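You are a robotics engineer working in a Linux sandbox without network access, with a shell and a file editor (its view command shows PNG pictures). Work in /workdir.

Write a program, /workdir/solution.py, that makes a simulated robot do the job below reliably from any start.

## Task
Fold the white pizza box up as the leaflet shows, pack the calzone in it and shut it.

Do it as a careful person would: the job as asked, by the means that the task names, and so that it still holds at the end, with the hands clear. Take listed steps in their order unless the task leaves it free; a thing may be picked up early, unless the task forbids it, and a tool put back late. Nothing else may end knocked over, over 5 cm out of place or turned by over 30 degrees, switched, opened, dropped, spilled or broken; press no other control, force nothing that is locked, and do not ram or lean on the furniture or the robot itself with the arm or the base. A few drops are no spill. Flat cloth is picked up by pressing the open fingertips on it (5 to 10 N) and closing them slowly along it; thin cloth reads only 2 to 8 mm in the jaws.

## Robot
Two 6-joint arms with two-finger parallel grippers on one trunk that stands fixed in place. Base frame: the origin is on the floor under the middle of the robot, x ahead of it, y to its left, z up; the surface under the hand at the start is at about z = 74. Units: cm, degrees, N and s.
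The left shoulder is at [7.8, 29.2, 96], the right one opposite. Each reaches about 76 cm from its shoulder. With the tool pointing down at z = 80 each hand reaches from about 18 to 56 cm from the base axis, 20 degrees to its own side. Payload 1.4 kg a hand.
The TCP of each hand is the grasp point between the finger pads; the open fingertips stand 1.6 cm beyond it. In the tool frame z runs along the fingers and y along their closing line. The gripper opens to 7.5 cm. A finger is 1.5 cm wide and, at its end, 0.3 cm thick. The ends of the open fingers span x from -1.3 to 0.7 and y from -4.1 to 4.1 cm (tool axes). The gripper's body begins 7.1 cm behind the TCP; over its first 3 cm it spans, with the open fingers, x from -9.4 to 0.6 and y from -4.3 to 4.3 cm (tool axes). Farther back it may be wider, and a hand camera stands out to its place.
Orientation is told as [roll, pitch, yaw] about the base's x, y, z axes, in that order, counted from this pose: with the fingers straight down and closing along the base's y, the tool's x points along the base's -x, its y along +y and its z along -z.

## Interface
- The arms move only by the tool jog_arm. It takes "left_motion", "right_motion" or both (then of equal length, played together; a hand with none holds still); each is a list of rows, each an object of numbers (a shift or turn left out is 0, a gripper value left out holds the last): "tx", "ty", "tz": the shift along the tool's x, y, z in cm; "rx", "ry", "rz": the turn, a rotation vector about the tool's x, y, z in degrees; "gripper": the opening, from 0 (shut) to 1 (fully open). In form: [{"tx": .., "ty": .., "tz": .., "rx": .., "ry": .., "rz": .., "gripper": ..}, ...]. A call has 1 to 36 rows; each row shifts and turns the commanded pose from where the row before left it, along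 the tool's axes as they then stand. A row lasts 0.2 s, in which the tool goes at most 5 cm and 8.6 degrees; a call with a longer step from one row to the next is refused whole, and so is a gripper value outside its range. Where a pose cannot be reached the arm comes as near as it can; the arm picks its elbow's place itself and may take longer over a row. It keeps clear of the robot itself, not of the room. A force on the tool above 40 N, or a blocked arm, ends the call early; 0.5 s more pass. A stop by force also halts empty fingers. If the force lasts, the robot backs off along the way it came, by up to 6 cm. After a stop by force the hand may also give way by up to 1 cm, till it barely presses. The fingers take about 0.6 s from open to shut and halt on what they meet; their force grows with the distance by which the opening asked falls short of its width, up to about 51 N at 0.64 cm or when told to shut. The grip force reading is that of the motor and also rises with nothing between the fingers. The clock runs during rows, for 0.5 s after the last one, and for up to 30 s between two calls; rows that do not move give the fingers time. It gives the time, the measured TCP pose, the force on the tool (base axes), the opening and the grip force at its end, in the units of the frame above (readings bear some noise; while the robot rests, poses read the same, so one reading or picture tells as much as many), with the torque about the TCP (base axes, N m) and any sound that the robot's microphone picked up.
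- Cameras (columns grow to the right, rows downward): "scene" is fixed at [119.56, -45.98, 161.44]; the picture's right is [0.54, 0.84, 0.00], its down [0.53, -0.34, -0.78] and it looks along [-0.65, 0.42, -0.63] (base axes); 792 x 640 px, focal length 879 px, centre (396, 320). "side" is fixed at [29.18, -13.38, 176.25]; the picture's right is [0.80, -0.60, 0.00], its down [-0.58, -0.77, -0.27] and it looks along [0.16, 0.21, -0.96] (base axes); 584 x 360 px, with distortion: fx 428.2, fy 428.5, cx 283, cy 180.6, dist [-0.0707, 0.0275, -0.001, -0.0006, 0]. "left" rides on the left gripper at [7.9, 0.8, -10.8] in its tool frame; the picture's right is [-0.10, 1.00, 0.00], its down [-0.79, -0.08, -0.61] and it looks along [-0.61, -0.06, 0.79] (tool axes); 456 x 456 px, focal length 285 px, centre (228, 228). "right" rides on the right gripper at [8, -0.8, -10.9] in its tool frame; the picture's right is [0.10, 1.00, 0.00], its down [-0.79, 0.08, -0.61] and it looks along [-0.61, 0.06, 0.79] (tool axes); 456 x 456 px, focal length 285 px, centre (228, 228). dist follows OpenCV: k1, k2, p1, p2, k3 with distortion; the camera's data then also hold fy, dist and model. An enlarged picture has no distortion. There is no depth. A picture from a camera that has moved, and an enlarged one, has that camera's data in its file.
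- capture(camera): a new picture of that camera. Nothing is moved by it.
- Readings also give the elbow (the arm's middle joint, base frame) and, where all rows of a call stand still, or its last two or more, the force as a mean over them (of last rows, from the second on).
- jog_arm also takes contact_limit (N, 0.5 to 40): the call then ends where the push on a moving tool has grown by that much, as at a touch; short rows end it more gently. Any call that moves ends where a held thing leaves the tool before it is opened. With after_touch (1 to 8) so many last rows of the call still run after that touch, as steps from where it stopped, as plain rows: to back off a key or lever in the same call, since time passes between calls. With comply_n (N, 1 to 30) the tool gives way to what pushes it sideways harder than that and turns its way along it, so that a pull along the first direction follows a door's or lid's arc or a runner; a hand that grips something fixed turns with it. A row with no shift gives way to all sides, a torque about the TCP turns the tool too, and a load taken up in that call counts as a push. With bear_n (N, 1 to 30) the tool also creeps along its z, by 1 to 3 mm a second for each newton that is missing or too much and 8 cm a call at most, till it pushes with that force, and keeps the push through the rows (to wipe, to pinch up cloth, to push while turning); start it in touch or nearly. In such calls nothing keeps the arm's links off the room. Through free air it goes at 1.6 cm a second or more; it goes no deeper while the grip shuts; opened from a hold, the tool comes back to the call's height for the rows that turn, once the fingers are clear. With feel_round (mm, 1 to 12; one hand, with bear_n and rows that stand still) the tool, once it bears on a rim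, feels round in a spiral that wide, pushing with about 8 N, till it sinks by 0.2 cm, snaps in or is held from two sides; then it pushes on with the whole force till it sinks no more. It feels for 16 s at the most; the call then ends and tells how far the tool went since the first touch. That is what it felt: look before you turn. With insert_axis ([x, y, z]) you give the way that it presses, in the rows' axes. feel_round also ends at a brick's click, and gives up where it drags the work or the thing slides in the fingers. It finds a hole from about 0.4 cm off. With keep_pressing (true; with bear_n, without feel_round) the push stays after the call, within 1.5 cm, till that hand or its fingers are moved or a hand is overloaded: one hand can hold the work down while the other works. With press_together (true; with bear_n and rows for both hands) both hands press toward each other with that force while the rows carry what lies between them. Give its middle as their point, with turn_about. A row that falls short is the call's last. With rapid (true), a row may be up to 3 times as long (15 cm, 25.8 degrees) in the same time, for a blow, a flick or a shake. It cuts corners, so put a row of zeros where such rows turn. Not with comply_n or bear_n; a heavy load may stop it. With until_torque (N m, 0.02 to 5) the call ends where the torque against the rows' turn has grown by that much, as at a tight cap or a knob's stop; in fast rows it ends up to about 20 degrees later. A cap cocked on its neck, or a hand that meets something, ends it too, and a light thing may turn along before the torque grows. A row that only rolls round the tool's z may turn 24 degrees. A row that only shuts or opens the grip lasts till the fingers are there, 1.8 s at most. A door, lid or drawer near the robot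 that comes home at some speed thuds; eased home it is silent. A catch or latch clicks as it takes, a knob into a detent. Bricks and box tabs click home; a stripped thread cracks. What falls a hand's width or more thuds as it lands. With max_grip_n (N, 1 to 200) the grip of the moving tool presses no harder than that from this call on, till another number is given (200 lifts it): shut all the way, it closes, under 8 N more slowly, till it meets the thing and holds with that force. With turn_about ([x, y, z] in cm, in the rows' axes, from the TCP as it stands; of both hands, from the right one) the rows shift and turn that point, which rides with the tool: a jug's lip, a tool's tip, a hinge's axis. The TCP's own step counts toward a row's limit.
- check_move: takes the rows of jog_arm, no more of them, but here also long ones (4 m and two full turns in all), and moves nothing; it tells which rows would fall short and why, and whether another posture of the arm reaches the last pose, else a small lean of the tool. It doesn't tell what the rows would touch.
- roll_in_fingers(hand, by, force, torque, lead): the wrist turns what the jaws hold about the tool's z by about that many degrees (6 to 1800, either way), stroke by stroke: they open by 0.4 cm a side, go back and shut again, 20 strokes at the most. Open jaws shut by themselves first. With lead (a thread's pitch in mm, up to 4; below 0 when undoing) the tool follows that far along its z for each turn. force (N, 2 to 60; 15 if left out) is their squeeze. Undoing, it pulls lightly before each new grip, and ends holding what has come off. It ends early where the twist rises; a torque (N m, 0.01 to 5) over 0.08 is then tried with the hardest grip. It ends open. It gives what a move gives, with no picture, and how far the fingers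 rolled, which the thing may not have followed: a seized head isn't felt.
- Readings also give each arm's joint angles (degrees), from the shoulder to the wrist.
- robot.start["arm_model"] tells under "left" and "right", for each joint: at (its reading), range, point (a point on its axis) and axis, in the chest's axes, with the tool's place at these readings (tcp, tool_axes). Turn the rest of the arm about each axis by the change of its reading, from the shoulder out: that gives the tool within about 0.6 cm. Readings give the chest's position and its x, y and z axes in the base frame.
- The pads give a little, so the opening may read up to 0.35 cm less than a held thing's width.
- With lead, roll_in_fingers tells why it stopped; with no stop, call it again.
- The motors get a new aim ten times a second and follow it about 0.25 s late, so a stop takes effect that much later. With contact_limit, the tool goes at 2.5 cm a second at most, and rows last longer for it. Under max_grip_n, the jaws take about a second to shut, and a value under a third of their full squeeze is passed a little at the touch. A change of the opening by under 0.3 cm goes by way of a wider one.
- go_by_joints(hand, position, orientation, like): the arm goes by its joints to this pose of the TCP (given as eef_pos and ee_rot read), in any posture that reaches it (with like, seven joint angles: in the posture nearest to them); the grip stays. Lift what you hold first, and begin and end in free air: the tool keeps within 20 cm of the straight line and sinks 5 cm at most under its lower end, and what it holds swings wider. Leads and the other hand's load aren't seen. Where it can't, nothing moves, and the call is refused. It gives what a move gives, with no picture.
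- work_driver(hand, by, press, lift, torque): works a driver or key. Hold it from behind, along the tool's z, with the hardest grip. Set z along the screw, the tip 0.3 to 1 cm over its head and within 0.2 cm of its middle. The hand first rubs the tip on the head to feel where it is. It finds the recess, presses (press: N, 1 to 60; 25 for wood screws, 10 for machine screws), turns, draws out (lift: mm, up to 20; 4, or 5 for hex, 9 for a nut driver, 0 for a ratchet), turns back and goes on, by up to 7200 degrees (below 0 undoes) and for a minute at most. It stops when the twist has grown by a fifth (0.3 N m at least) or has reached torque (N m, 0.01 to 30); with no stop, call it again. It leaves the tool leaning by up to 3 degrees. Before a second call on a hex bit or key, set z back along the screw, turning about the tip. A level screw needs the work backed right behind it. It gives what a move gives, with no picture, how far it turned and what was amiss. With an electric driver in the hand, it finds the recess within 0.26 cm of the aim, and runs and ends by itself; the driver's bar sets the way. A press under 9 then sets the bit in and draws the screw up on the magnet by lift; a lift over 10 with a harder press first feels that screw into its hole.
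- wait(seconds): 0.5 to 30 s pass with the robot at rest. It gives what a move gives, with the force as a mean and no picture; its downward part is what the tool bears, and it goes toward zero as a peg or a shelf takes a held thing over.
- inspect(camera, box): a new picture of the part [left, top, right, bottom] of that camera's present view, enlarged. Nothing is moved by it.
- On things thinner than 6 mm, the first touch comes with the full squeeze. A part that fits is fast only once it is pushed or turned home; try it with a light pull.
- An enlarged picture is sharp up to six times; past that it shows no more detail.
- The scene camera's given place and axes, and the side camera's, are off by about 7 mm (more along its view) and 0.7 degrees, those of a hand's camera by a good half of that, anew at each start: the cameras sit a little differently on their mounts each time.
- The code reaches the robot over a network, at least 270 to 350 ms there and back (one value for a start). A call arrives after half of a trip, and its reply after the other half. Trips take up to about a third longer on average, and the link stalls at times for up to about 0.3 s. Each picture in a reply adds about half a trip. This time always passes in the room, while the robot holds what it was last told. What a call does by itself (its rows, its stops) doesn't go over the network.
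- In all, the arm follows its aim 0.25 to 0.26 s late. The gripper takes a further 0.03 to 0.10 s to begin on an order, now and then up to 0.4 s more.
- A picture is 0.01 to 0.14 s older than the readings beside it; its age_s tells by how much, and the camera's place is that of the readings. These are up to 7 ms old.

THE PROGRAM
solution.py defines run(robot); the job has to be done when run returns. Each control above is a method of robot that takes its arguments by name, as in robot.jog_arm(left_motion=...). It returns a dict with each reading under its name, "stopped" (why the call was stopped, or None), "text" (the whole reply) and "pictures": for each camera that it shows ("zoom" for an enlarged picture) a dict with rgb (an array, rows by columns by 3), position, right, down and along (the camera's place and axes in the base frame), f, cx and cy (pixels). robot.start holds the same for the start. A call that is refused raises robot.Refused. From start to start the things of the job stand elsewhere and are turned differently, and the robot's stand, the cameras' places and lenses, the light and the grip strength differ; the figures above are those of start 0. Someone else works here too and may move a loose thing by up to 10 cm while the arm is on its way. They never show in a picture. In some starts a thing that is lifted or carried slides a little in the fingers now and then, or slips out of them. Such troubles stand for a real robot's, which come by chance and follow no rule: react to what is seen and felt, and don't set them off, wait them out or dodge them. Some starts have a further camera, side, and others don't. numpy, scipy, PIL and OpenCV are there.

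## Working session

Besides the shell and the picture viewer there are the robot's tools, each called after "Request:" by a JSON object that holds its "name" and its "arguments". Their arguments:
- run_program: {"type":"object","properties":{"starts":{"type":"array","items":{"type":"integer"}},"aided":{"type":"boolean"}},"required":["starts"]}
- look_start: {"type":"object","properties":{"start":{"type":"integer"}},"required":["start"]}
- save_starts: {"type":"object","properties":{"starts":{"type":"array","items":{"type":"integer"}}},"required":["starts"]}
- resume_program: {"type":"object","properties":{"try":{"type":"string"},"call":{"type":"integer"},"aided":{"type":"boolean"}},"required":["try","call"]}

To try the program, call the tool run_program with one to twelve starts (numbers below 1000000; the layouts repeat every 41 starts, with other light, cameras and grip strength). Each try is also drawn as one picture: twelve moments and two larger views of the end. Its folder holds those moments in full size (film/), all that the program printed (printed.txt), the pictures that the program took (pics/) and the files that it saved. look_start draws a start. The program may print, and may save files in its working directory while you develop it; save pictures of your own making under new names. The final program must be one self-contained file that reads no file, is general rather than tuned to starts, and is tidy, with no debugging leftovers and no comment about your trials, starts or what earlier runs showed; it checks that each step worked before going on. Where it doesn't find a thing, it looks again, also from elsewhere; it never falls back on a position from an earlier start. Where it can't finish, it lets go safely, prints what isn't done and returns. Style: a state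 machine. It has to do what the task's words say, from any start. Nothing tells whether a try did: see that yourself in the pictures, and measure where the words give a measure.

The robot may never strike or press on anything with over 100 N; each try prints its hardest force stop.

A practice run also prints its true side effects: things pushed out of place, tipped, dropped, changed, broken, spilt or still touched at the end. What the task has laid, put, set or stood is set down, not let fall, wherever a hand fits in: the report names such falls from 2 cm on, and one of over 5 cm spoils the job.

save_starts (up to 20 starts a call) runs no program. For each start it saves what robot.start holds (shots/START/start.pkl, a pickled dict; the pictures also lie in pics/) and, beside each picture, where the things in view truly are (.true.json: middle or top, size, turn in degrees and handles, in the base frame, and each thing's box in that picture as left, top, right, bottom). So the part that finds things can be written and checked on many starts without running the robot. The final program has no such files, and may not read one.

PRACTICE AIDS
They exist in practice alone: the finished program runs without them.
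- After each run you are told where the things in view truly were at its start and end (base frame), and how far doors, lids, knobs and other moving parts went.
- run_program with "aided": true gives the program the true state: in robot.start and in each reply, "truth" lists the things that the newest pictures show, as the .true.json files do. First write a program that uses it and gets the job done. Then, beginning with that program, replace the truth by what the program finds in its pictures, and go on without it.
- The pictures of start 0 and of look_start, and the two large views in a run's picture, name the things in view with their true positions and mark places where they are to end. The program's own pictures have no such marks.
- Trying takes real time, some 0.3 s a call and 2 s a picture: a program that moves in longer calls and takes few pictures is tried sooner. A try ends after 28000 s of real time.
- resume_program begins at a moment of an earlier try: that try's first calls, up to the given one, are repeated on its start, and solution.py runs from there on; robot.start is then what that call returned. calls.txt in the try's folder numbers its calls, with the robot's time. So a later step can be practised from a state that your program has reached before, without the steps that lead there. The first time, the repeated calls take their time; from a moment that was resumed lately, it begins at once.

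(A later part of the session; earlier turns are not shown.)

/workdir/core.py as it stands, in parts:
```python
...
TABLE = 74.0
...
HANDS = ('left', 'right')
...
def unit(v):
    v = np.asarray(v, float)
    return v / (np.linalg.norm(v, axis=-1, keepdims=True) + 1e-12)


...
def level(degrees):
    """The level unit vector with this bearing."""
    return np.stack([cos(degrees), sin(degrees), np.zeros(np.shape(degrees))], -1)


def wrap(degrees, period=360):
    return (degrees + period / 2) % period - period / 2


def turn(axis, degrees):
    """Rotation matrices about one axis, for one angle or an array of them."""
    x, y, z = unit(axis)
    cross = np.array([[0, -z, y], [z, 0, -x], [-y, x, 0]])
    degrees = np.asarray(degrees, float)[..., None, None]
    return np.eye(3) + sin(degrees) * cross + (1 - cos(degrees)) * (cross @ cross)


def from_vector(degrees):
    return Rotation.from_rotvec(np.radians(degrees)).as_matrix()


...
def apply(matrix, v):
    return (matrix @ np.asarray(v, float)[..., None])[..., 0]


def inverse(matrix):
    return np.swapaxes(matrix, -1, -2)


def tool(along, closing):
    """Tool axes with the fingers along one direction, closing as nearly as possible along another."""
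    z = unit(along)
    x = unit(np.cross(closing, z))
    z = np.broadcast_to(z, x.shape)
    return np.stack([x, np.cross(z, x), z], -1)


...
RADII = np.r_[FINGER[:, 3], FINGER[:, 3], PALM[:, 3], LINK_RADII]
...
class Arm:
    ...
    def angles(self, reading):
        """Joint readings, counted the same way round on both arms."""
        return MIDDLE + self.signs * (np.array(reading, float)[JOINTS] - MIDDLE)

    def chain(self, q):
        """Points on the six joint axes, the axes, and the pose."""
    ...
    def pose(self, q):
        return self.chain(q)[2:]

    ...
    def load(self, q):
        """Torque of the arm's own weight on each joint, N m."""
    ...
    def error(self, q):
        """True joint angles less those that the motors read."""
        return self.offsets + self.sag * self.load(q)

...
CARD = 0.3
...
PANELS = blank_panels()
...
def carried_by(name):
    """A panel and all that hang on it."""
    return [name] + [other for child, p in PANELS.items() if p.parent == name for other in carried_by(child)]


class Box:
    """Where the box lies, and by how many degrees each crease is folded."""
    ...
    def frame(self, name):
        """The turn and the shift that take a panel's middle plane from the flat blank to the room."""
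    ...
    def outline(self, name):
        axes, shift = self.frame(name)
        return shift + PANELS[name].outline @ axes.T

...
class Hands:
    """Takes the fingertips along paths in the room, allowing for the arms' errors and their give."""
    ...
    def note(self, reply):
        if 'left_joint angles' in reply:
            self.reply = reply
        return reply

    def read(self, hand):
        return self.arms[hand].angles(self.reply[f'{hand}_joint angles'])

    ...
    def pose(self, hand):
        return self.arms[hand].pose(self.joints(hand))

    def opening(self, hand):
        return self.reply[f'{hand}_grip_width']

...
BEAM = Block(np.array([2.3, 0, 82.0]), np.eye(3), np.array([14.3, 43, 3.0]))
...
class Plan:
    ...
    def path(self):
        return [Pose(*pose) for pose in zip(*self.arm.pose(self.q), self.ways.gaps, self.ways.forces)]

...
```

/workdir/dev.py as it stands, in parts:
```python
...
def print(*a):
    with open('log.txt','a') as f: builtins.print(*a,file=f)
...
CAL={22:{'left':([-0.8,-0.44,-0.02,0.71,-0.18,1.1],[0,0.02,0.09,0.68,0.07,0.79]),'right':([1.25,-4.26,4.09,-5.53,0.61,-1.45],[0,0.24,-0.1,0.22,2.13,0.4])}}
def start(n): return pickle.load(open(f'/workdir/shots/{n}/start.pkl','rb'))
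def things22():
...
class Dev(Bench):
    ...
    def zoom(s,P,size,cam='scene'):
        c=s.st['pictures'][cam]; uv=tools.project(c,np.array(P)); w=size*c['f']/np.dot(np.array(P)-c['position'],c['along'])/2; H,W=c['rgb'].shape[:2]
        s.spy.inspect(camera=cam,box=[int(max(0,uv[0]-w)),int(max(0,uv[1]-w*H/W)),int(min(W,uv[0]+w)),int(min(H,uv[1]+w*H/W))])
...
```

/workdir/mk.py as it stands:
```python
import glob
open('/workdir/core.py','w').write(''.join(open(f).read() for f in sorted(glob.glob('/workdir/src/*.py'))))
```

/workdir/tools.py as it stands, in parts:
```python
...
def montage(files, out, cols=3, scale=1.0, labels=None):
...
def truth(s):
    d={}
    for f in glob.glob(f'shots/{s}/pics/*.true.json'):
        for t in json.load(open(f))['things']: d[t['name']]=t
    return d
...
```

View /workdir/v/m.png

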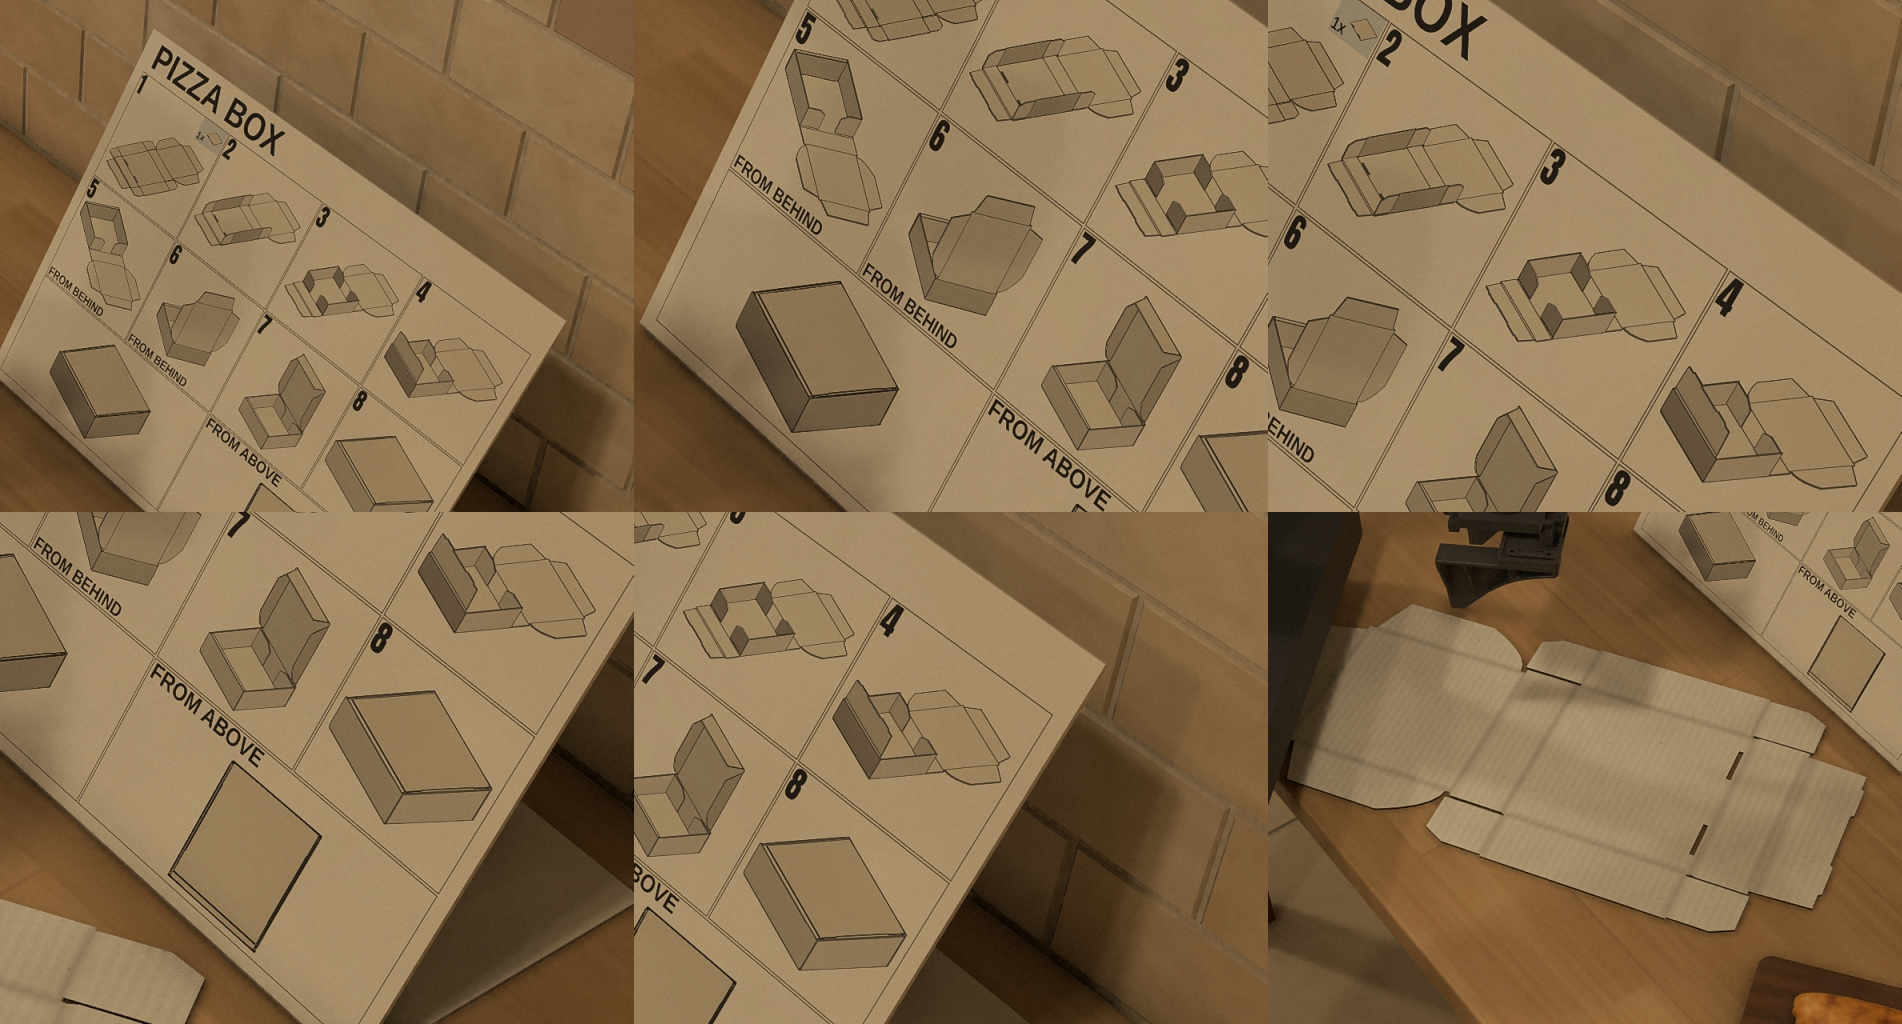

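```bash
cd /workdir; python3 -c "
from tools import *
fs=[]
for n in (0,4,13,22):
    fs+=[f'shots/{n}/pics/000_left.png',f'shots/{n}/pics/000_right.png']
fs+=sorted(glob.glob('runs/054*/pics/*right.png'))[1::6][:4]
montage(fs,'v/m.png',4,1.0)
print(open('runs/003_start1/pics/006_zoom.json').read()); print(open('runs/003_start1/pics/000_scene.json').read())
for s in range(30):
    t=truth(s); b=t.get('white pizza box'); l=t.get('pizza box leaflet'); c=t.get('calzone')
    print(s,b and (b['centre'][:2],b['yaw']),l and (l['centre'],l['yaw']),c and (c['centre'][:2],c['yaw']), os.path.exists(f'shots/{s}/pics/000_side.png'))
"; cut -c1-150 runs/057_start22/calls.txt | tail -3; ls runs/057_start22/pics | head -20
```

```text
{"position": [58.44, -79.23, 190.04], "right": [0.9903, 0.1393, 0.0], "down": [0.1048, -0.7452, -0.6586], "along": [-0.0917, 0.6522, -0.7525], "f": 2048.0, "cx": 410.0, "cy": 296.7, "age_s": 0.021}
{"position": [58.44, -79.23, 190.04], "right": [0.9903, 0.1393, 0.0], "down": [0.1048, -0.7452, -0.6586], "along": [-0.0917, 0.6522, -0.7525], "f": 879.2, "cx": 396.0, "cy": 320.0, "age_s": 0.034}
0 ([35.4, 15.1], 70.0) None ([58.7, -9.1], -80.0) True
1 ([46.9, 19.1], 75.0) None ([69.1, -7.4], 170.0) True
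2 ([37.8, 5.1], 16.0) None ([70.5, -13.7], -47.0) True
3 ([31.5, 11.8], 38.0) ([44.5, 38.6, 87.3], -61.0) ([53.4, -13.2], 169.0) True
4 ([49.2, 16.6], -13.0) None ([53.8, -17.3], -132.0) True
5 ([29.2, 7.2], 46.0) ([57.9, 22.4, 87.3], -42.0) ([66.6, -18.5], 19.0) True
6 ([43.2, 12.7], 75.0) ([60.4, 38.3, 87.3], -52.0) ([60.4, -13.2], 24.0) True
7 ([40.4, 10.2], 66.0) None ([59.2, -16.7], -6.0) True
8 ([32.0, 7.9], 24.0) ([39.9, 46.2, 87.3], -27.0) ([60.7, -10.1], -115.0) True
9 ([51.3, 17.8], 15.0) None ([60.4, -15.1], 172.0) True
10 ([26.8, 20.2], 74.0) ([48.2, 41.5, 87.3], -45.0) ([47.1, -1.3], -128.0) True
11 ([48.7, 18.7], -17.0) None ([59.5, -19.1], 72.0) True
12 ([33.7, 8.3], 21.0) None ([60.5, -4.8], -93.0) True
13 ([24.7, 16.4], 38.0) ([54.8, 45.6, 87.3], -36.0) ([61.5, -6.5], 107.0) True
14 ([39.2, 1.1], 45.0) None ([70.5, -17.0], 92.0) True
15 ([46.3, 18.6], 2.0) None ([52.7, -19.8], -129.0) True
16 ([35.1, 16.4], -17.0) None ([54.6, -19.5], 132.0) True
17 ([26.8, 15.2], 61.0) ([48.2, 40.4, 87.3], -38.0) ([53.9, -8.3], -40.0) True
18 ([48.8, 18.2], -30.0) None ([48.1, -22.5], 129.0) True
19 ([39.1, 8.4], 21.0) ([62.0, 28.7, 87.3], -56.0) ([57.7, -17.8], 77.0) True
20 ([29.6, 26.7], 56.0) ([46.9, 55.4, 87.3], -28.0) ([60.6, 8.0], 164.0) True
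21 ([44.7, 6.4], 65.0) None ([66.9, -17.8], 153.0) True
22 ([38.5, 2.6], 48.0) None ([62.6, -18.0], -144.0) True
23 ([32.0, 8.1], 21.0) None ([57.7, -12.4], 161.0) True
24 ([38.6, 12.9], 17.0) None ([67.9, -21.3], 134.0) True
25 ([36.4, 17.2], 37.0) None ([62.0, -4.8], 174.0) True
26 ([30.8, 15.5], 39.0) ([53.8, 36.1, 87.3], -50.0) ([57.1, -13.2], -12.0) True
27 ([30.1, 21.0], 81.0) None ([53.0, -9.0], 26.0) True
28 ([35.9, 14.4], 75.0) ([49.7, 48.4, 87.3], -33.0) ([67.5, 8.9], -39.0) True
29 ([34.4, 6.4], 49.0) None ([62.2, -11.1], -137.0) True
470 968.1 s jog_arm
471 968.4 s capture
472 969.0 s inspect
514_right.json
514_right.png
515_scene.json
515_scene.png
518_right.json
518_right.png
520_right.json
520_right.png
522_right.json
522_right.png
524_right.json
524_right.png
526_right.json
526_right.png
528_right.json
528_right.png
530_scene.json
530_scene.png
531_zoom.json
531_zoom.png
```

View /workdir/v/m.png

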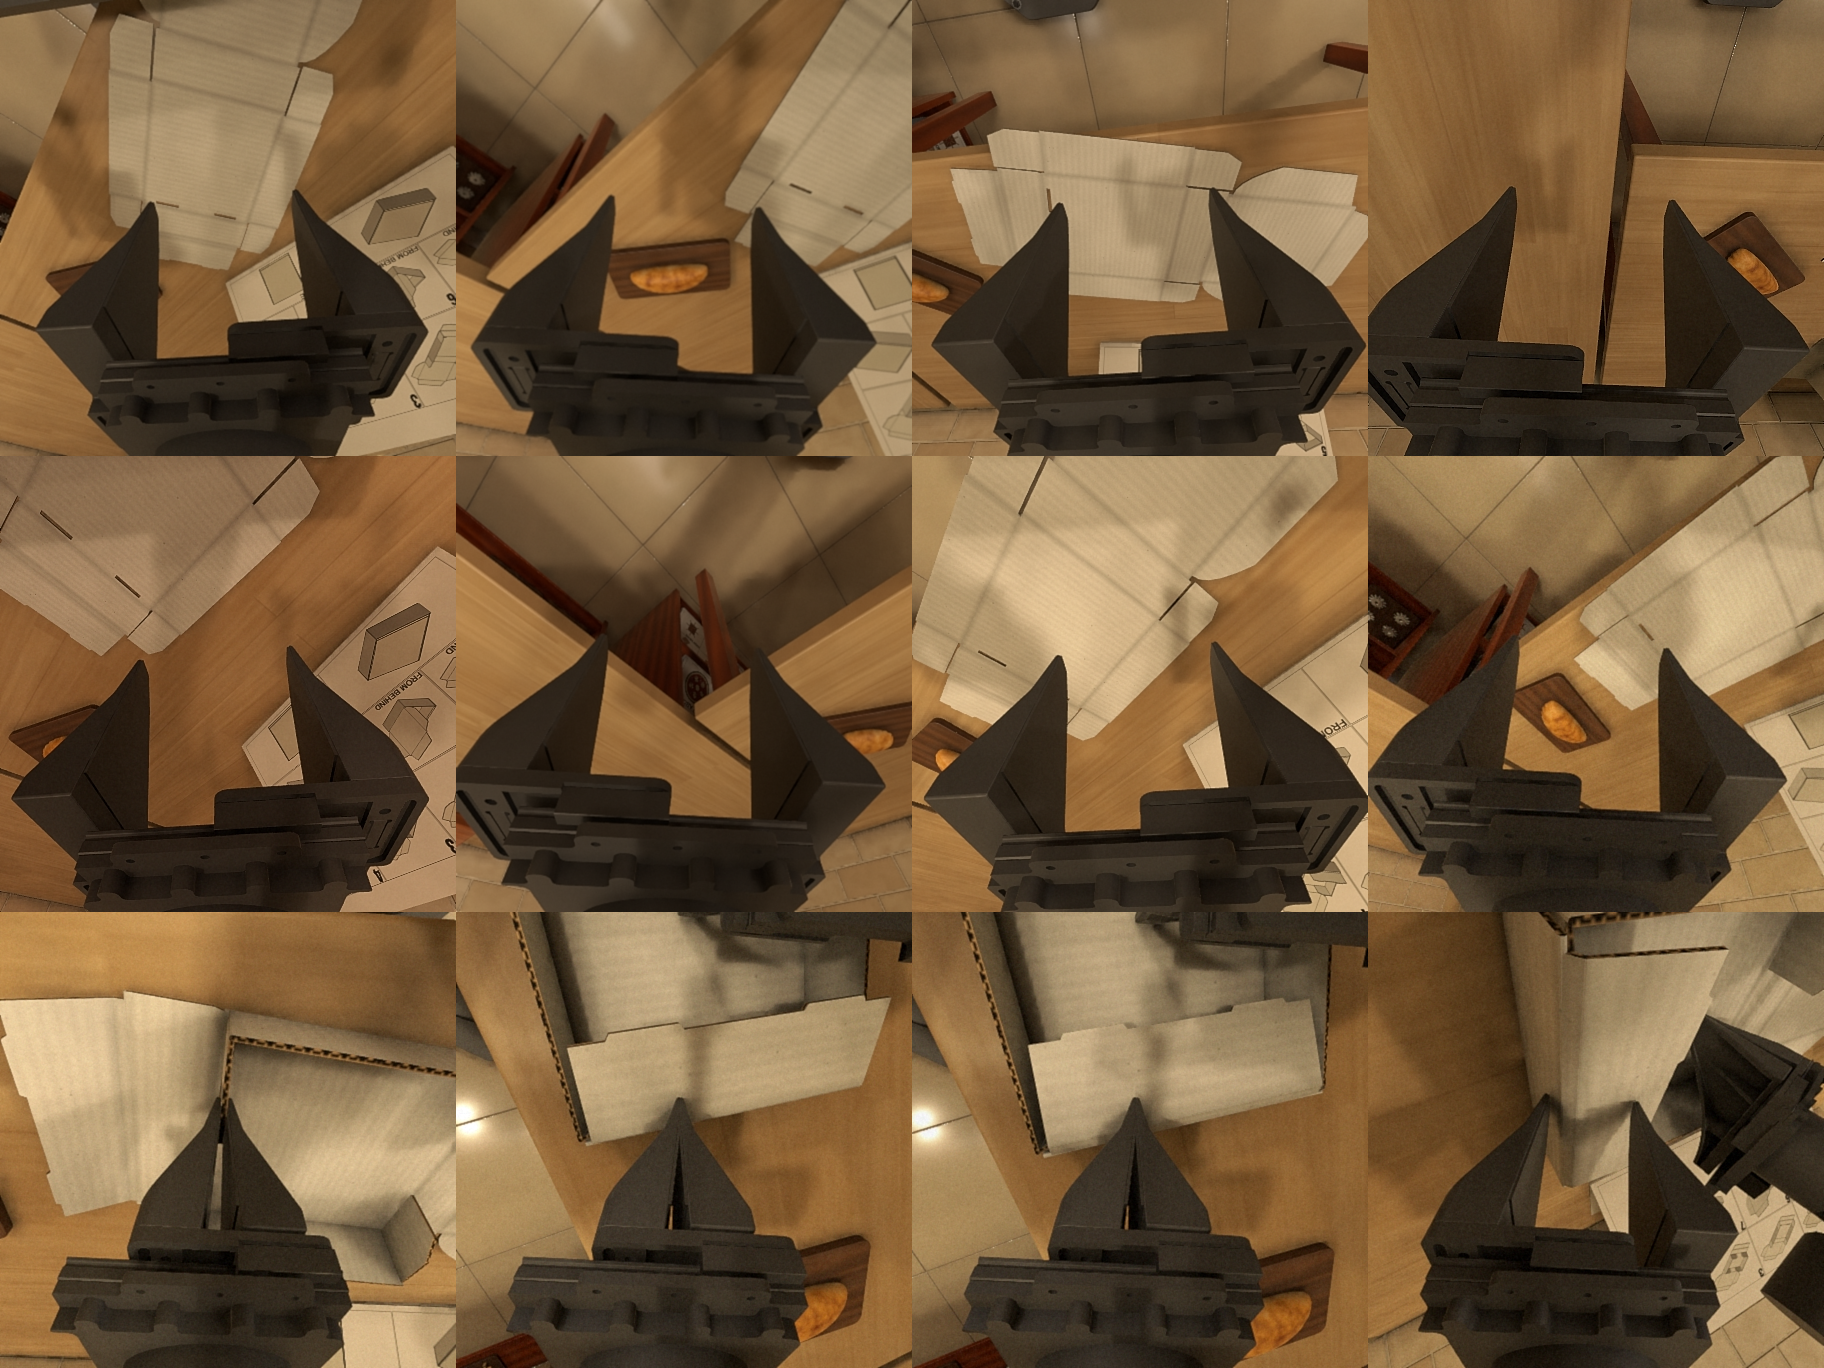

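```bash
cd /workdir; cat > src/h_see.py <<'EOF'


# ---------------------------------------------------------------- pictures

NAMES = list(PANELS)
PARENTS = np.array([NAMES.index(panel.parent or 'base') for panel in PANELS.values()])
OUTS = np.array([panel.out for panel in PANELS.values()])
CARRIES = np.array([[other in carried_by(name) for name in NAMES[1:]] for other in NAMES])
CORNERS = np.array(list(itertools.product((-1, 1), repeat=3)))
RING = level(np.arange(0, 360, 45))
# Points on a thing's outline and the directions that lead out of it there, in its own frame.
Shape = namedtuple('Shape', 'points outs')
# Edges of the box as a camera has them: panel, place, direction along and across, and how much each counts.
Edges = namedtuple('Edges', 'panels points along across weights')


def dot(a, b):
    return (a * b).sum(-1)


def rim_of(corners, spacing):
    """Points round a flat outline."""
    corners = np.asarray(corners, float)
    points, outs = [], []
    normal = unit(np.cross(corners, np.roll(corners, -1, 0)).sum(0))
    for a, b in zip(corners, np.roll(corners, -1, 0)):
        count = int(np.linalg.norm(b - a) / spacing)
        points += [a + (b - a) * (k + 0.5) / count for k in range(count)]
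        outs += [unit(np.cross(b - a, normal))] * count
    return Shape(np.array(points), np.array(outs))


def fences():
    """For each panel, lines (a, b, c) with a u + b v + c < 0 all over it."""
    lines = np.tile([0, 0, -1.0], (len(PANELS), 8, 1))
    for fence, panel in zip(lines, PANELS.values()):
        hull = cv2.convexHull(np.float32(panel.outline[:, :2]))[:, 0]
        outs = unit(np.roll(hull, -1, 0) - hull)[:, ::-1] * [1, -1]
        fence[:len(hull)] = np.c_[outs, -dot(outs, hull)]
    return lines


FENCES = fences()


def within(points):
    """Whether points[panel, k] of the flat blank lie on that panel."""
    return (points[..., :2] @ inverse(FENCES[..., :2]) + FENCES[:, None, :, 2]).max(-1) < 0


def blank_edges():
    """Points along the cut edges and the creases: their panels, places and ways out, and which lie on a crease."""
    parts = []
    for k, panel in enumerate(PANELS.values()):
        points, outs = rim_of(panel.outline, 0.7)
        beyond = within(np.tile(points + outs * 0.3, (len(PANELS), 1, 1)))
        kept = ~beyond[PARENTS == k].any(0)
        parts.append((np.full(kept.sum(), k), points[kept], outs[kept], beyond[PARENTS[k]][kept]))
    return [np.concatenate(part) for part in zip(*parts)]


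EDGE_PANELS, EDGE_POINTS, EDGE_OUTS, ON_CREASE = blank_edges()


def frames_of(box):
    return [np.array(part) for part in zip(*map(box.frame, NAMES))]


def edges_of(box, eye, names=NAMES):
    """The edges of some panels at which the picture from this place should turn from white to something darker."""
    axes, shifts = frames_of(box)
    chosen = np.isin(EDGE_PANELS, [NAMES.index(name) for name in names])
    k, crease = EDGE_PANELS[chosen], ON_CREASE[chosen]
    points, out, normal = shifts[k] + apply(axes[k], EDGE_POINTS[chosen]), apply(axes[k], EDGE_OUTS[chosen]), axes[k, :, 2]
    sight, along = unit(eye - points), np.cross(normal, out)
    across = np.cross(along, sight)
    weights = np.linalg.norm(across, axis=-1)
    across = unit(across) * np.sign(dot(across, out))[:, None]
    face = normal * np.sign(dot(normal, sight))[:, None]
    points = points + np.where(crease[:, None], across, face) * CARD / 2
    local_eye, local = ((place - shifts[:, None]) @ axes for place in (eye, points + across * 0.25))
    share = local_eye[..., 2] / (local_eye[..., 2] - local[..., 2] + 1e-9)
    hit = within(local_eye + (local - local_eye) * share[..., None]) & (share > 0)
    ahead = (1 - share) * np.linalg.norm(eye - points, axis=-1) > 0.5
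    hit[k, np.arange(len(k))] = False
    hidden, on_card = (hit & ahead).any(0), (hit & ~ahead).any(0)
    ridge = dot(apply(axes[PARENTS[k]], OUTS[k]), across) > 0.15
    strip = ~crease & (dot(out, sight) > 0.25)
    near = ~hidden & np.where(crease, ridge & ~on_card, strip | ~on_card) & (strip | (dot(face, sight) > 0.15))
    far = ~hidden & strip & on_card & (dot(out, sight) > 0.6)
    return Edges(*(np.concatenate([a[near], b[far]]) for a, b in (
        (k, k), (points, points - face * CARD), (along, along), (across, -across), (weights, weights))))


class View:
    """A picture, and where its camera stood."""

    def __init__(self, camera, picture, read=None):
        self.camera, self.read, self.rgb = camera, read, picture['rgb']
        self.f, self.centre = picture['f'], np.array([picture['cx'], picture['cy']]) - 0.5
        self.given = np.array(picture['position'], float), np.array([picture[k] for k in ('right', 'down', 'along')]).T
        self.position, self.axes = self.given
        self.hidden = np.zeros(self.rgb.shape[:2], np.uint8)
        self.slack, self.matches, self.pivot, self.twists = np.zeros(6), None, None, None

    def project(self, points):
        local = (points - self.position) @ self.axes
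        return local[..., :2] / np.maximum(local[..., 2:], 0.01) * self.f + self.centre

    def hide(self, points):
        """Leave out the part of the picture that these points span."""
        points = points[(points - self.position) @ self.axes[:, 2] > 1.5]
        if len(points) > 2:
            cv2.fillConvexPoly(self.hidden, cv2.convexHull(np.int32(self.project(points).clip(-9999, 9999))), 1)

    def hide_balls(self, middles, radii):
        sights = unit(middles - self.position)
        rings = RING @ inverse(tool(sights, self.axes[:, 1]))
        self.hide((middles[:, None] + rings * radii[:, None, None] * 1.1).reshape(-1, 3))

    def channel(self, weights=None, blur=0.7):
        """The blue in the picture, or a mix of its colours' logarithms; nan where it is hidden."""
        rgb = np.float32(self.rgb)
        image = cv2.GaussianBlur(rgb[..., 2] if weights is None else np.log(rgb + 6) @ np.float32(weights), (0, 0), blur)
        image[self.hidden > 0] = np.nan
        return image

    @cached_property
    def blue(self):
        return self.channel()

    @staticmethod
    def sample(image, pixels):
        flat = np.float32(pixels).reshape(-1, 2).clip(-9, 9999)
        maps = np.resize(flat, (len(flat) // 1024 + 1, 1024, 2))
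        values = cv2.remap(image, maps, None, cv2.INTER_LINEAR, borderMode=cv2.BORDER_CONSTANT, borderValue=np.nan)
        return values.ravel()[:len(flat)].reshape(pixels.shape[:-1])

    def drops(self, edges, reach):
        """By what share the picture darkens across edges, pixel by pixel up to reach cm off them, and how far off."""
        pixel = np.linalg.norm(edges.points - self.position, axis=-1) / self.f
        here = self.project(edges.points)
        way = self.project(edges.points + edges.across * pixel[:, None]) - here
        stretch = np.linalg.norm(way, axis=-1) + 1e-9
        count = int(np.clip(reach / np.median(np.r_[pixel / stretch, 1]), 1, 60)) + 1
        steps = np.arange(-count - 1.5, count + 2)
        blue = self.sample(self.blue, here[:, None] + (way / stretch[:, None])[:, None] * steps[:, None])
        drops = (blue[:, :-3] - blue[:, 3:]) / (np.maximum(blue[:, :-3], blue[:, 1:-2]) + 8)
        return drops, (pixel / stretch)[:, None] * (steps[:-3] + 1.5), blue[:, :-3] - blue[:, 3:]

    def support(self, edges, reach):
        """For each edge point, from 0 to 1, how clearly the picture has it; nan where it can't be seen."""
        drops, offsets, _ = self.drops(edges, reach)
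        clear = np.clip((np.nan_to_num(drops) - 0.08) / 0.17, 0, 1) * np.exp(-0.5 * (offsets / (reach + np.abs(offsets).max(1, keepdims=True) * 0.2)) ** 2)
        return np.where(np.isnan(drops[:, drops.shape[1] // 2]), np.nan, clear.max(1, initial=0))

    def match(self, box, reach, names=NAMES):
        """Find the box's edges near where they should be, each as a plane through the camera."""
        edges = edges_of(box, self.position, names)
        drops, offsets, steps = self.drops(edges, reach)
        seen = ~np.isnan(drops[:, drops.shape[1] // 2])
        drops, steps = np.nan_to_num(drops), np.nan_to_num(steps)
        peaks = (steps[:, 1:-1] >= steps[:, :-2]) & (steps[:, 1:-1] >= steps[:, 2:])
        merit = np.minimum(drops[:, 1:-1], 0.35) * peaks * np.exp(-0.5 * (offsets[:, 1:-1] / reach) ** 2)
        rows, best = np.arange(len(drops)), merit.argmax(1) + 1
        before, at, after = (steps[rows, best + k] for k in (-1, 0, 1))
        offset = offsets[rows, best] + (offsets[:, 1] - offsets[:, 0]) * np.clip(
            0.5 * (before - after) / np.minimum(before - 2 * at + after, -1e-6), -0.5, 0.5)
        found = seen & (merit.max(1) > 0.07) & (drops[rows, best] > 0.14) & (before > 0) & (after > 0)
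        planes = unit(np.cross(edges.along, edges.points + edges.across * offset[:, None] - self.position))
        axes, shifts = frames_of(box)
        flat = apply(inverse(axes[edges.panels]), edges.points - shifts[edges.panels])
        self.matches = edges.panels[found], flat[found], planes[found] @ self.axes, edges.weights[found]


WHITE, DARK = (-1, 0, 1), (-0.8, 0, 0)


def hunt(views, images, shape, middle, spans, finest=0.5):
    """The place (x, y, yaw) near middle at which the images are highest inside a shape and lowest round it."""
    radius = np.linalg.norm(shape.points[:, :2], axis=1).max()
    step = np.array([3.6, 3.6, min(np.degrees(3.6 / radius) * 1.5, 15)])
    counts = np.ceil(np.divide(spans, step)).astype(int)
    places = middle + np.stack(np.meshgrid(*(np.arange(-n, n + 1) for n in counts)), -1).reshape(-1, 3) * step
    around = np.array(list(itertools.product(*((-1, 0, 1) if span else (0,) for span in spans))))
    while True:
        apart = max(step[0] * 0.8, 0.6)
        scores = np.concatenate([contrast(views, images, shape, places[k:k + 1000], apart)
                                 for k in range(0, len(places), 1000)])
        order = np.argsort(-scores)
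        if step[0] <= finest:
            return places[order[0]], scores[order[0]]
        step /= 2
        places = np.unique((places[order[:int(20 * step[0]) + 2], None] + around * step).reshape(-1, 3).round(3), axis=0)


def contrast(views, images, shape, places, apart):
    """From 0 to 1, how well a shape at each of these places stands out in the images that show it."""
    pairs = shape.points + shape.outs * np.array([-apart, apart])[:, None, None]
    points = np.float32(pairs @ inverse(turn(Z, places[:, 2]))[:, None] + (places * [1, 1, 0] + Z * TABLE)[:, None, None])
    total, count = 0, 0
    for view, image in zip(views, images):
        inner, outer = np.moveaxis(view.sample(image, view.project(points)), 1, 0)
        total = total + np.nan_to_num(np.clip((inner - outer) / 0.35, -1, 1))
        count = count + np.isfinite(inner - outer)
    return (total / (count + 0.3)).mean(-1)


def shape_of(box, names=NAMES):
    """The edges of some panels as they show from far above."""
    box = Box((0, 0), 0, box.angles)
    edges = edges_of(box, Z * 500, names)
    return Shape(edges.points[::4] - Z * TABLE, edges.across[::4])


BOARD_SHAPE = rim_of([(10, -6, 1), (10, 6, 1), (-10, 6, 1), (-10, -6, 1)], 2)
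LEAFLET_SHAPE = rim_of([(-21, -9.65, 0), (21, -9.65, 0), (21, 3.85, 26.5), (-21, 3.85, 26.5)], 3)
EDGE_SHAPE = Shape(Y * np.arange(-36, 37, 2.0)[:, None], np.tile(-X, (37, 1)))
EOF
cat > src/i_eyes.py <<'EOF'


# ---------------------------------------------------------------- fitting the box and the cameras to the pictures

# How far off things may be: a camera's mount (degrees and cm), an arm's joints and their sag, and a single picture.
FIXED_DOUBT = np.repeat([0.7, 0.9], 3)
HAND_DOUBT = np.r_[np.repeat([0.4, 0.4], 3), 1.5, 3, 3, 3, 2, 2, 0.01, 0.3, 0.4, 0.8, 1.0, 0.8]
HAND_SLACK, FIXED_SLACK = np.repeat([0.3, 0.1], 3), np.repeat([0.1, 0.07], 3)


def spins(axes, points):
    """Twists for a turn of one degree about each of these lines."""
    return np.radians(np.concatenate([axes, np.cross(points, axes)], -1))


def freedoms(axes, point):
    """Twists for turns about three axes through a point, and for shifts along them."""
    return np.r_[spins(axes.T, point), np.c_[np.zeros((3, 3)), axes.T]]


def numbers_of(box):
    return np.r_[box.middle[:2], box.yaw, [box.angles[name] for name in NAMES[1:]]]


def box_from(numbers):
    return Box(numbers[:2], numbers[2], dict(zip(NAMES[1:], numbers[3:].tolist())))


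class Eyes:
    """The cameras, and what has been learnt about their errors and those of the arms that carry them."""

    def __init__(self, hands):
        self.hands, self.arms, start = hands, hands.arms, hands.robot.start
        self.fixed = {name: View(name, picture) for name, picture in start['pictures'].items() if name not in HANDS}
        self.errors = {**{name: np.zeros(6) for name in self.fixed}, **{hand: np.zeros(18) for hand in HANDS}}
        self.mounts = {}
        for hand, arm in self.arms.items():
            position, axes = View(hand, start['pictures'][hand]).given
            tip, tool_axes = arm.pose(arm.angles(start[f'{hand}_joint angles']))
            self.mounts[hand] = (position - tip) @ tool_axes, tool_axes.T @ axes

    def mounted(self, hand, tip, axes):
        """The place and the axes of a hand's camera."""
        (offset, mount), errors = self.mounts[hand], self.errors[hand]
        return tip + apply(axes, offset + errors[3:6]), axes @ from_vector(errors[:3]) @ mount

    def place(self, view):
        errors = self.errors[view.camera]
        if view.camera in HANDS:
            arm = self.arms[view.camera]
            points, lines, tip, axes = arm.chain(view.read + arm.error(view.read))
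            position, turned = self.mounted(view.camera, tip, axes)
            joints = spins(lines, points)
            view.twists = np.r_[freedoms(axes, position), joints, joints * arm.load(view.read)[:, None]]
            view.pivot = points[4]
        else:
            position, turned = view.given[0] + errors[3:], from_vector(errors[:3]) @ view.given[1]
            view.twists = freedoms(np.eye(3), position)
            view.pivot = position + turned[:, 2] * (TABLE - position[2]) / turned[2, 2]
        spin = from_vector(view.slack[:3])
        view.position, view.axes = view.pivot + spin @ (position - view.pivot) + view.slack[3:], spin @ turned

    def take(self, camera, blocks=(), points=None):
        """A new picture; of a fixed camera, the part round these points."""
        robot, hands = self.hands.robot, self.hands
        if camera in HANDS:
            picture = hands.note(robot.capture(camera=camera))['pictures'][camera]
        else:
            whole = self.fixed[camera]
            size = np.array(whole.rgb.shape[1::-1])
            pixels = np.array([(0, 0), size]) if points is None else whole.project(points).clip(0, size)
            half = size * np.clip((np.ptp(pixels, axis=0) / size).max() / 2 + 0.02, 0.1, 0.5)
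            middle = np.clip((pixels.min(0) + pixels.max(0)) / 2, half, size - half)
            part = np.r_[middle - half, middle + half].round().astype(int).tolist()
            picture = hands.note(robot.inspect(camera=camera, box=part))['pictures']['zoom']
        return self.view_of(camera, picture, blocks)

    def view_of(self, camera, picture, blocks):
        """A picture that has just been taken, without the parts that the robot and these blocks cover."""
        view = View(camera, picture, self.hands.read(camera) if camera in HANDS else None)
        self.place(view)
        for hand, arm in self.arms.items():
            balls = arm.balls(self.hands.joints(hand), self.hands.opening(hand))
            groups = [range(5), range(5, 10)]
            if hand == camera:
                view.hidden[int(len(view.hidden) * 0.7):] = 1
            else:
                groups += [range(10, 15), (14, 15, 19, 20, 21), (16, 17, 18), range(21, 27), range(27, 32)]
            for group in map(list, groups):
                view.hide_balls(balls[group], RADII[group])
        for block in (BEAM, *blocks):
            if np.linalg.norm(block.middle - view.position) < np.linalg.norm(view.pivot - view.position) + 15 or camera in HANDS:
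                view.hide(block.middle + (CORNERS * (block.half + 0.5)) @ block.axes.T)
        return view

    def solve(self, views, box, expected, doubt, scale, learn=False):
        """The box that best fits the views' matches and what is expected, and how far off it may still be."""
        cameras = list(self.errors) if learn else []
        doubts = [doubt] + [HAND_DOUBT if name in HANDS else FIXED_DOUBT for name in cameras]
        doubts += [HAND_SLACK if view.camera in HANDS else FIXED_SLACK for view in views]
        ends = np.cumsum([len(part) for part in doubts])
        columns = [slice(end - len(part), end) for end, part in zip(ends, doubts)]
        doubts = np.concatenate(doubts)
        for width_now in scale * np.array([4, 2, 1, 1]):
            now = np.concatenate([numbers_of(box) - numbers_of(expected)] + [self.errors[name] for name in cameras]
                                 + [view.slack for view in views])
            normal, pull = np.diag(doubts ** -2.0), -now / doubts ** 2
            axes, shifts = frames_of(box)
            creases = [box.crease(name) for name in NAMES[1:]]
            twists = np.r_[freedoms(np.eye(3), box.middle)[[3, 4, 2]],
                           [spins(np.cross(out, fold), hinge) for hinge, out, fold in creases]]
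            for view, own in zip(views, columns[1 + len(cameras):]):
                panels, flat, planes, weights = view.matches
                points, planes = shifts[panels] + apply(axes[panels], flat), planes @ view.axes.T
                misses, lines = dot(planes, points - view.position), np.c_[np.cross(points, planes), planes]
                slopes = np.zeros((len(misses), len(doubts)))
                slopes[:, columns[0]] = lines @ twists.T * np.c_[np.ones((len(misses), 3)), CARRIES[panels]]
                slopes[:, own] = -lines @ freedoms(np.eye(3), view.pivot).T
                if learn:
                    slopes[:, columns[1 + cameras.index(view.camera)]] = -lines @ view.twists.T
                noise = 0.1 + 1.2 * np.linalg.norm(points - view.position, axis=-1) / view.f
                weights = weights / noise ** 2 / (1 + (misses / width_now) ** 2) ** 2
                normal += slopes.T @ (slopes * weights[:, None])
                pull -= slopes.T @ (weights * misses)
            now = now + np.linalg.solve(normal, pull)
            box = box_from(numbers_of(expected) + now[columns[0]])
            for name, part in zip(cameras, columns[1:]):
                self.errors[name] = now[part]
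            for hand, arm in self.arms.items():
                arm.offsets, arm.sag = self.errors[hand][6:12], self.errors[hand][12:]
            for view, own in zip(views, columns[1 + len(cameras):]):
                view.slack = now[own]
                self.place(view)
        return box, np.sqrt(np.diag(np.linalg.inv(normal)))[columns[0]]

    def agreement(self, views, box, names=NAMES):
        """For each panel, how many edge points should show, and how many do."""
        due, shown = np.zeros((2, len(NAMES)))
        for view in views:
            edges = edges_of(box, view.position, names)
            support = view.support(edges, 0.15)
            weights = edges.weights * np.isfinite(support)
            due += np.bincount(edges.panels, weights, len(NAMES))
            shown += np.bincount(edges.panels, weights * np.nan_to_num(support), len(NAMES))
        return due, shown
EOF
cat > off.py <<'EOF'
import pickle, time
from core import *
import core, tools
np.set_printoptions(suppress=True,precision=2,linewidth=200)
def start(n): return pickle.load(open(f'/workdir/shots/{n}/start.pkl','rb'))
def undist(p):
    if p.get('dist') is None: return p
    K=np.array([[p['f'],0,p['cx']-.5],[0,p['fy'],p['cy']-.5],[0,0,1]]); K2=K.copy(); K2[1,1]=p['f']
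    return {**p,'rgb':cv2.undistort(p['rgb'],K,np.array(p['dist']),None,K2),'dist':None}
def eyes_at(st):
    class R: start=st
    return Eyes(Hands(R,st))
def draw(view,box=None,shapes=(),scale=1):
    im=view.rgb[...,::-1].copy(); im[view.hidden>0]=im[view.hidden>0]//2+np.uint8([50,0,0])
    im=cv2.resize(im,None,fx=scale,fy=scale,interpolation=cv2.INTER_CUBIC)
    def pts(P,cols):
        for p,c in zip(((view.project(P)+.5)*scale).clip(-9999,9999),cols): cv2.circle(im,(int(p[0]),int(p[1])),1,c,-1)
    if box is not None:
        e=edges_of(box,view.position); s=view.support(e,0.15)
        pts(e.points,[(255,0,0) if np.isnan(x) else (0,255,0) if x>.4 else (0,0,255) for x in s])
    for sh,pl in shapes: pts(sh.points@turn(Z,pl[2]).T+[pl[0],pl[1],TABLE],[(255,0,255)]*len(sh.points))
    return im
EOF
cat > p1.py <<'EOF'
from off import *
import sys
ims=[]
for n in map(int,sys.argv[1:] or range(30)):
    st=start(n); E=eyes_at(st); t0=time.time(); T=tools.truth(n)
    V=[E.view_of(c,undist(p),()) for c,p in st['pictures'].items()]
    W=[v.channel(WHITE,1.5) for v in V]; flat=Box((0,0),0); sh=shape_of(flat)
    pl,sc=hunt(V,W,sh,np.array([42,10,0]),(30,36,180),1.8); t1=time.time()
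    b=T['white pizza box']; tr=np.r_[b['centre'][:2],b['yaw']]
    box=exp=Box(pl,pl[2]); doubt=np.r_[5,5,10,[.01]*13]
    for v,w in zip(V,W):
        p,s=hunt([v],[w],sh,pl,(4,4,8)); v.match(Box(p,p[2]),1.2)
    for reach in (1.2,.8,.5,.3,.2):
        box,sd=E.solve(V,box,exp,doubt,reach/2,True)
        for v in V: v.match(box,reach)
    q=[E.agreement([v],box) for v in V]
    print(n,'hunt',wrap(pl-tr),round(sc,2),'fit',wrap(numbers_of(box)[:3]-tr),' '.join(f'{v.camera[:2]} {s.sum():.0f}/{d.sum():.0f}' for v,(d,s) in zip(V,q)),f'{t1-t0:.1f} {time.time()-t1:.1f}')
    ims+=[cv2.resize(draw(v,box),None,fx=456/len(v.rgb),fy=456/len(v.rgb)) for v in V]
if sys.argv[1:]: tools.montage(ims,'v/m.png',4,0.8)
EOF
python3 mk.py; python3 p1.py
```

```text
Traceback (most recent call last):
  File "/workdir/p1.py", line 14, in <module>
    box,sd=E.solve(V,box,exp,doubt,reach/2,True)
           ~~~~~~~^^^^^^^^^^^^^^^^^^^^^^^^^^^^^^
  File "/workdir/core.py", line 1532, in solve
    normal, pull = np.diag(doubts ** -2.0), -now / doubts ** 2
                                            ~~~~~^~~~~~~~~~~~~
ValueError: operands could not be broadcast together with shapes (89,) (88,) 
```

```bash
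cd /workdir; sed -i 's/\[.01\]\*13/[.01]*14/' p1.py; python3 p1.py
```

```text
0 hunt [ 1.2   0.3  -2.69] 0.39 fit [ 0.02 -0.36  0.24] sc 157/165 ri 41/80 le 155/161 si 116/131 0.4 0.2
1 hunt [ 0.5  -0.1   0.72] 0.56 fit [ 0.03  0.5  -0.2 ] sc 208/215 ri 0/0 le 133/139 si 194/219 0.4 0.2
2 hunt [-1.2  -0.5   0.83] 0.43 fit [-1.21  0.09  0.3 ] sc 205/209 ri 78/81 le 106/107 si 125/134 0.4 0.2
3 hunt [-0.3   0.   -0.14] 0.31 fit [ 0.46 -0.42 -0.15] sc 175/179 ri 16/16 le 85/86 si 68/82 0.4 0.2
4 hunt [0.   0.6  0.38] 0.59 fit [-0.28 -0.23 -0.18] sc 200/207 ri 9/39 le 160/164 si 205/225 0.4 0.2
5 hunt [ 0.2  -0.8   0.27] 0.44 fit [-0.47  0.93 -0.35] sc 116/128 ri 0/0 le 65/65 si 128/152 0.4 0.2
6 hunt [ 0.6  -0.9  -3.49] 0.43 fit [-0.23  0.15 -0.12] sc 193/220 ri 0/0 le 160/163 si 160/176 0.4 0.2
7 hunt [-0.2  1.6 -2.9] 0.38 fit [-0.01  0.56 -0.87] sc 165/165 ri 0/0 le 140/143 si 151/181 0.4 0.2
8 hunt [1.   0.3  1.24] 0.52 fit [-0.27  0.1  -0.31] sc 180/185 ri 85/89 le 99/101 si 112/128 0.4 0.2
9 hunt [1.5  1.2  1.83] 0.6 fit [-0.05 -0.25  0.69] sc 233/233 ri 0/0 le 123/129 si 187/208 0.4 0.2
10 hunt [-1.    0.6  -2.49] 0.36 fit [-0.76 -0.24  0.03] sc 109/115 ri 0/0 le 103/106 si 127/142 0.4 0.2
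11 hunt [0.5  0.3  0.17] 0.56 fit [ 0.22 -0.64  0.61] sc 199/208 ri 9/40 le 140/143 si 194/210 0.4 0.2
12 hunt [ 1.1  -0.1   0.03] 0.47 fit [-0.09  0.06 -0.45] sc 193/208 ri 79/83 le 119/127 si 126/148 0.4 0.2
13 hunt [ 1.1  -1.   -0.14] 0.33 fit [-0.23 -0.23  0.68] sc 101/111 ri 0/0 le 97/98 si 111/133 0.4 0.2
14 hunt [ 1.   -0.1   1.27] 0.38 fit [-0.06  0.32  0.13] sc 134/148 ri 141/149 le 156/180 si 200/244 0.4 0.2
15 hunt [-0.7  0.4 -2. ] 0.65 fit [-0.17  0.    0.  ] sc 225/228 ri 8/23 le 148/153 si 182/211 0.4 0.2
16 hunt [-0.3   0.8   0.17] 0.53 fit [-0.34  0.1  -0.52] sc 189/193 ri 0/0 le 145/147 si 167/221 0.3 0.2
17 hunt [ 0.8   0.2  -2.11] 0.38 fit [ 0.09  0.45 -0.19] sc 124/126 ri 0/0 le 59/60 si 117/132 0.4 0.2
18 hunt [-1.4  -1.    0.55] 0.63 fit [-0.08  0.75 -0.15] sc 215/222 ri 0/0 le 138/161 si 188/224 0.3 0.2
19 hunt [-0.7  -0.2   0.03] 0.55 fit [-0.42  0.27  0.62] sc 222/224 ri 0/0 le 163/165 si 161/199 0.3 0.1
20 hunt [-2.    1.3  -1.31] 0.35 fit [-0.68 -0.22 -0.03] sc 146/151 ri 0/0 le 124/124 si 125/149 0.3 0.1
21 hunt [0.9  0.   2.31] 0.46 fit [0.49 0.48 0.08] sc 201/216 ri 136/140 le 158/161 si 118/139 0.3 0.1
22 hunt [-0.1   0.2  -1.73] 0.41 fit [ 0.03  0.29 -0.02] sc 170/171 ri 117/123 le 140/147 si 170/210 0.4 0.2
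23 hunt [1.   0.1  0.03] 0.5 fit [ 0.32 -0.02 -0.47] sc 218/227 ri 82/83 le 125/130 si 84/99 0.4 0.1
24 hunt [ 1.6   0.7  -0.17] 0.56 fit [-0.87 -0.38  0.35] sc 187/192 ri 19/20 le 144/147 si 205/247 0.3 0.2
25 hunt [0.2  0.   0.86] 0.53 fit [ 0.71 -0.03  0.07] sc 170/170 ri 74/79 le 145/148 si 108/126 0.4 0.2
26 hunt [ 0.4  -0.1  -1.14] 0.46 fit [-0.34 -0.48 -0.04] sc 145/145 ri 3/25 le 89/89 si 151/171 0.4 0.2
27 hunt [-0.7  -0.2  -1.08] 0.28 fit [-0.03  0.31 -0.35] sc 96/117 ri 0/0 le 112/115 si 129/151 0.3 0.1
28 hunt [-1.1   1.    0.72] 0.37 fit [0.75 0.06 0.01] sc 160/175 ri 103/109 le 138/146 si 112/131 0.3 0.2
29 hunt [0.4  0.   1.48] 0.46 fit [0.64 0.13 0.48] sc 160/161 ri 0/0 le 140/142 si 139/154 0.3 0.1
```

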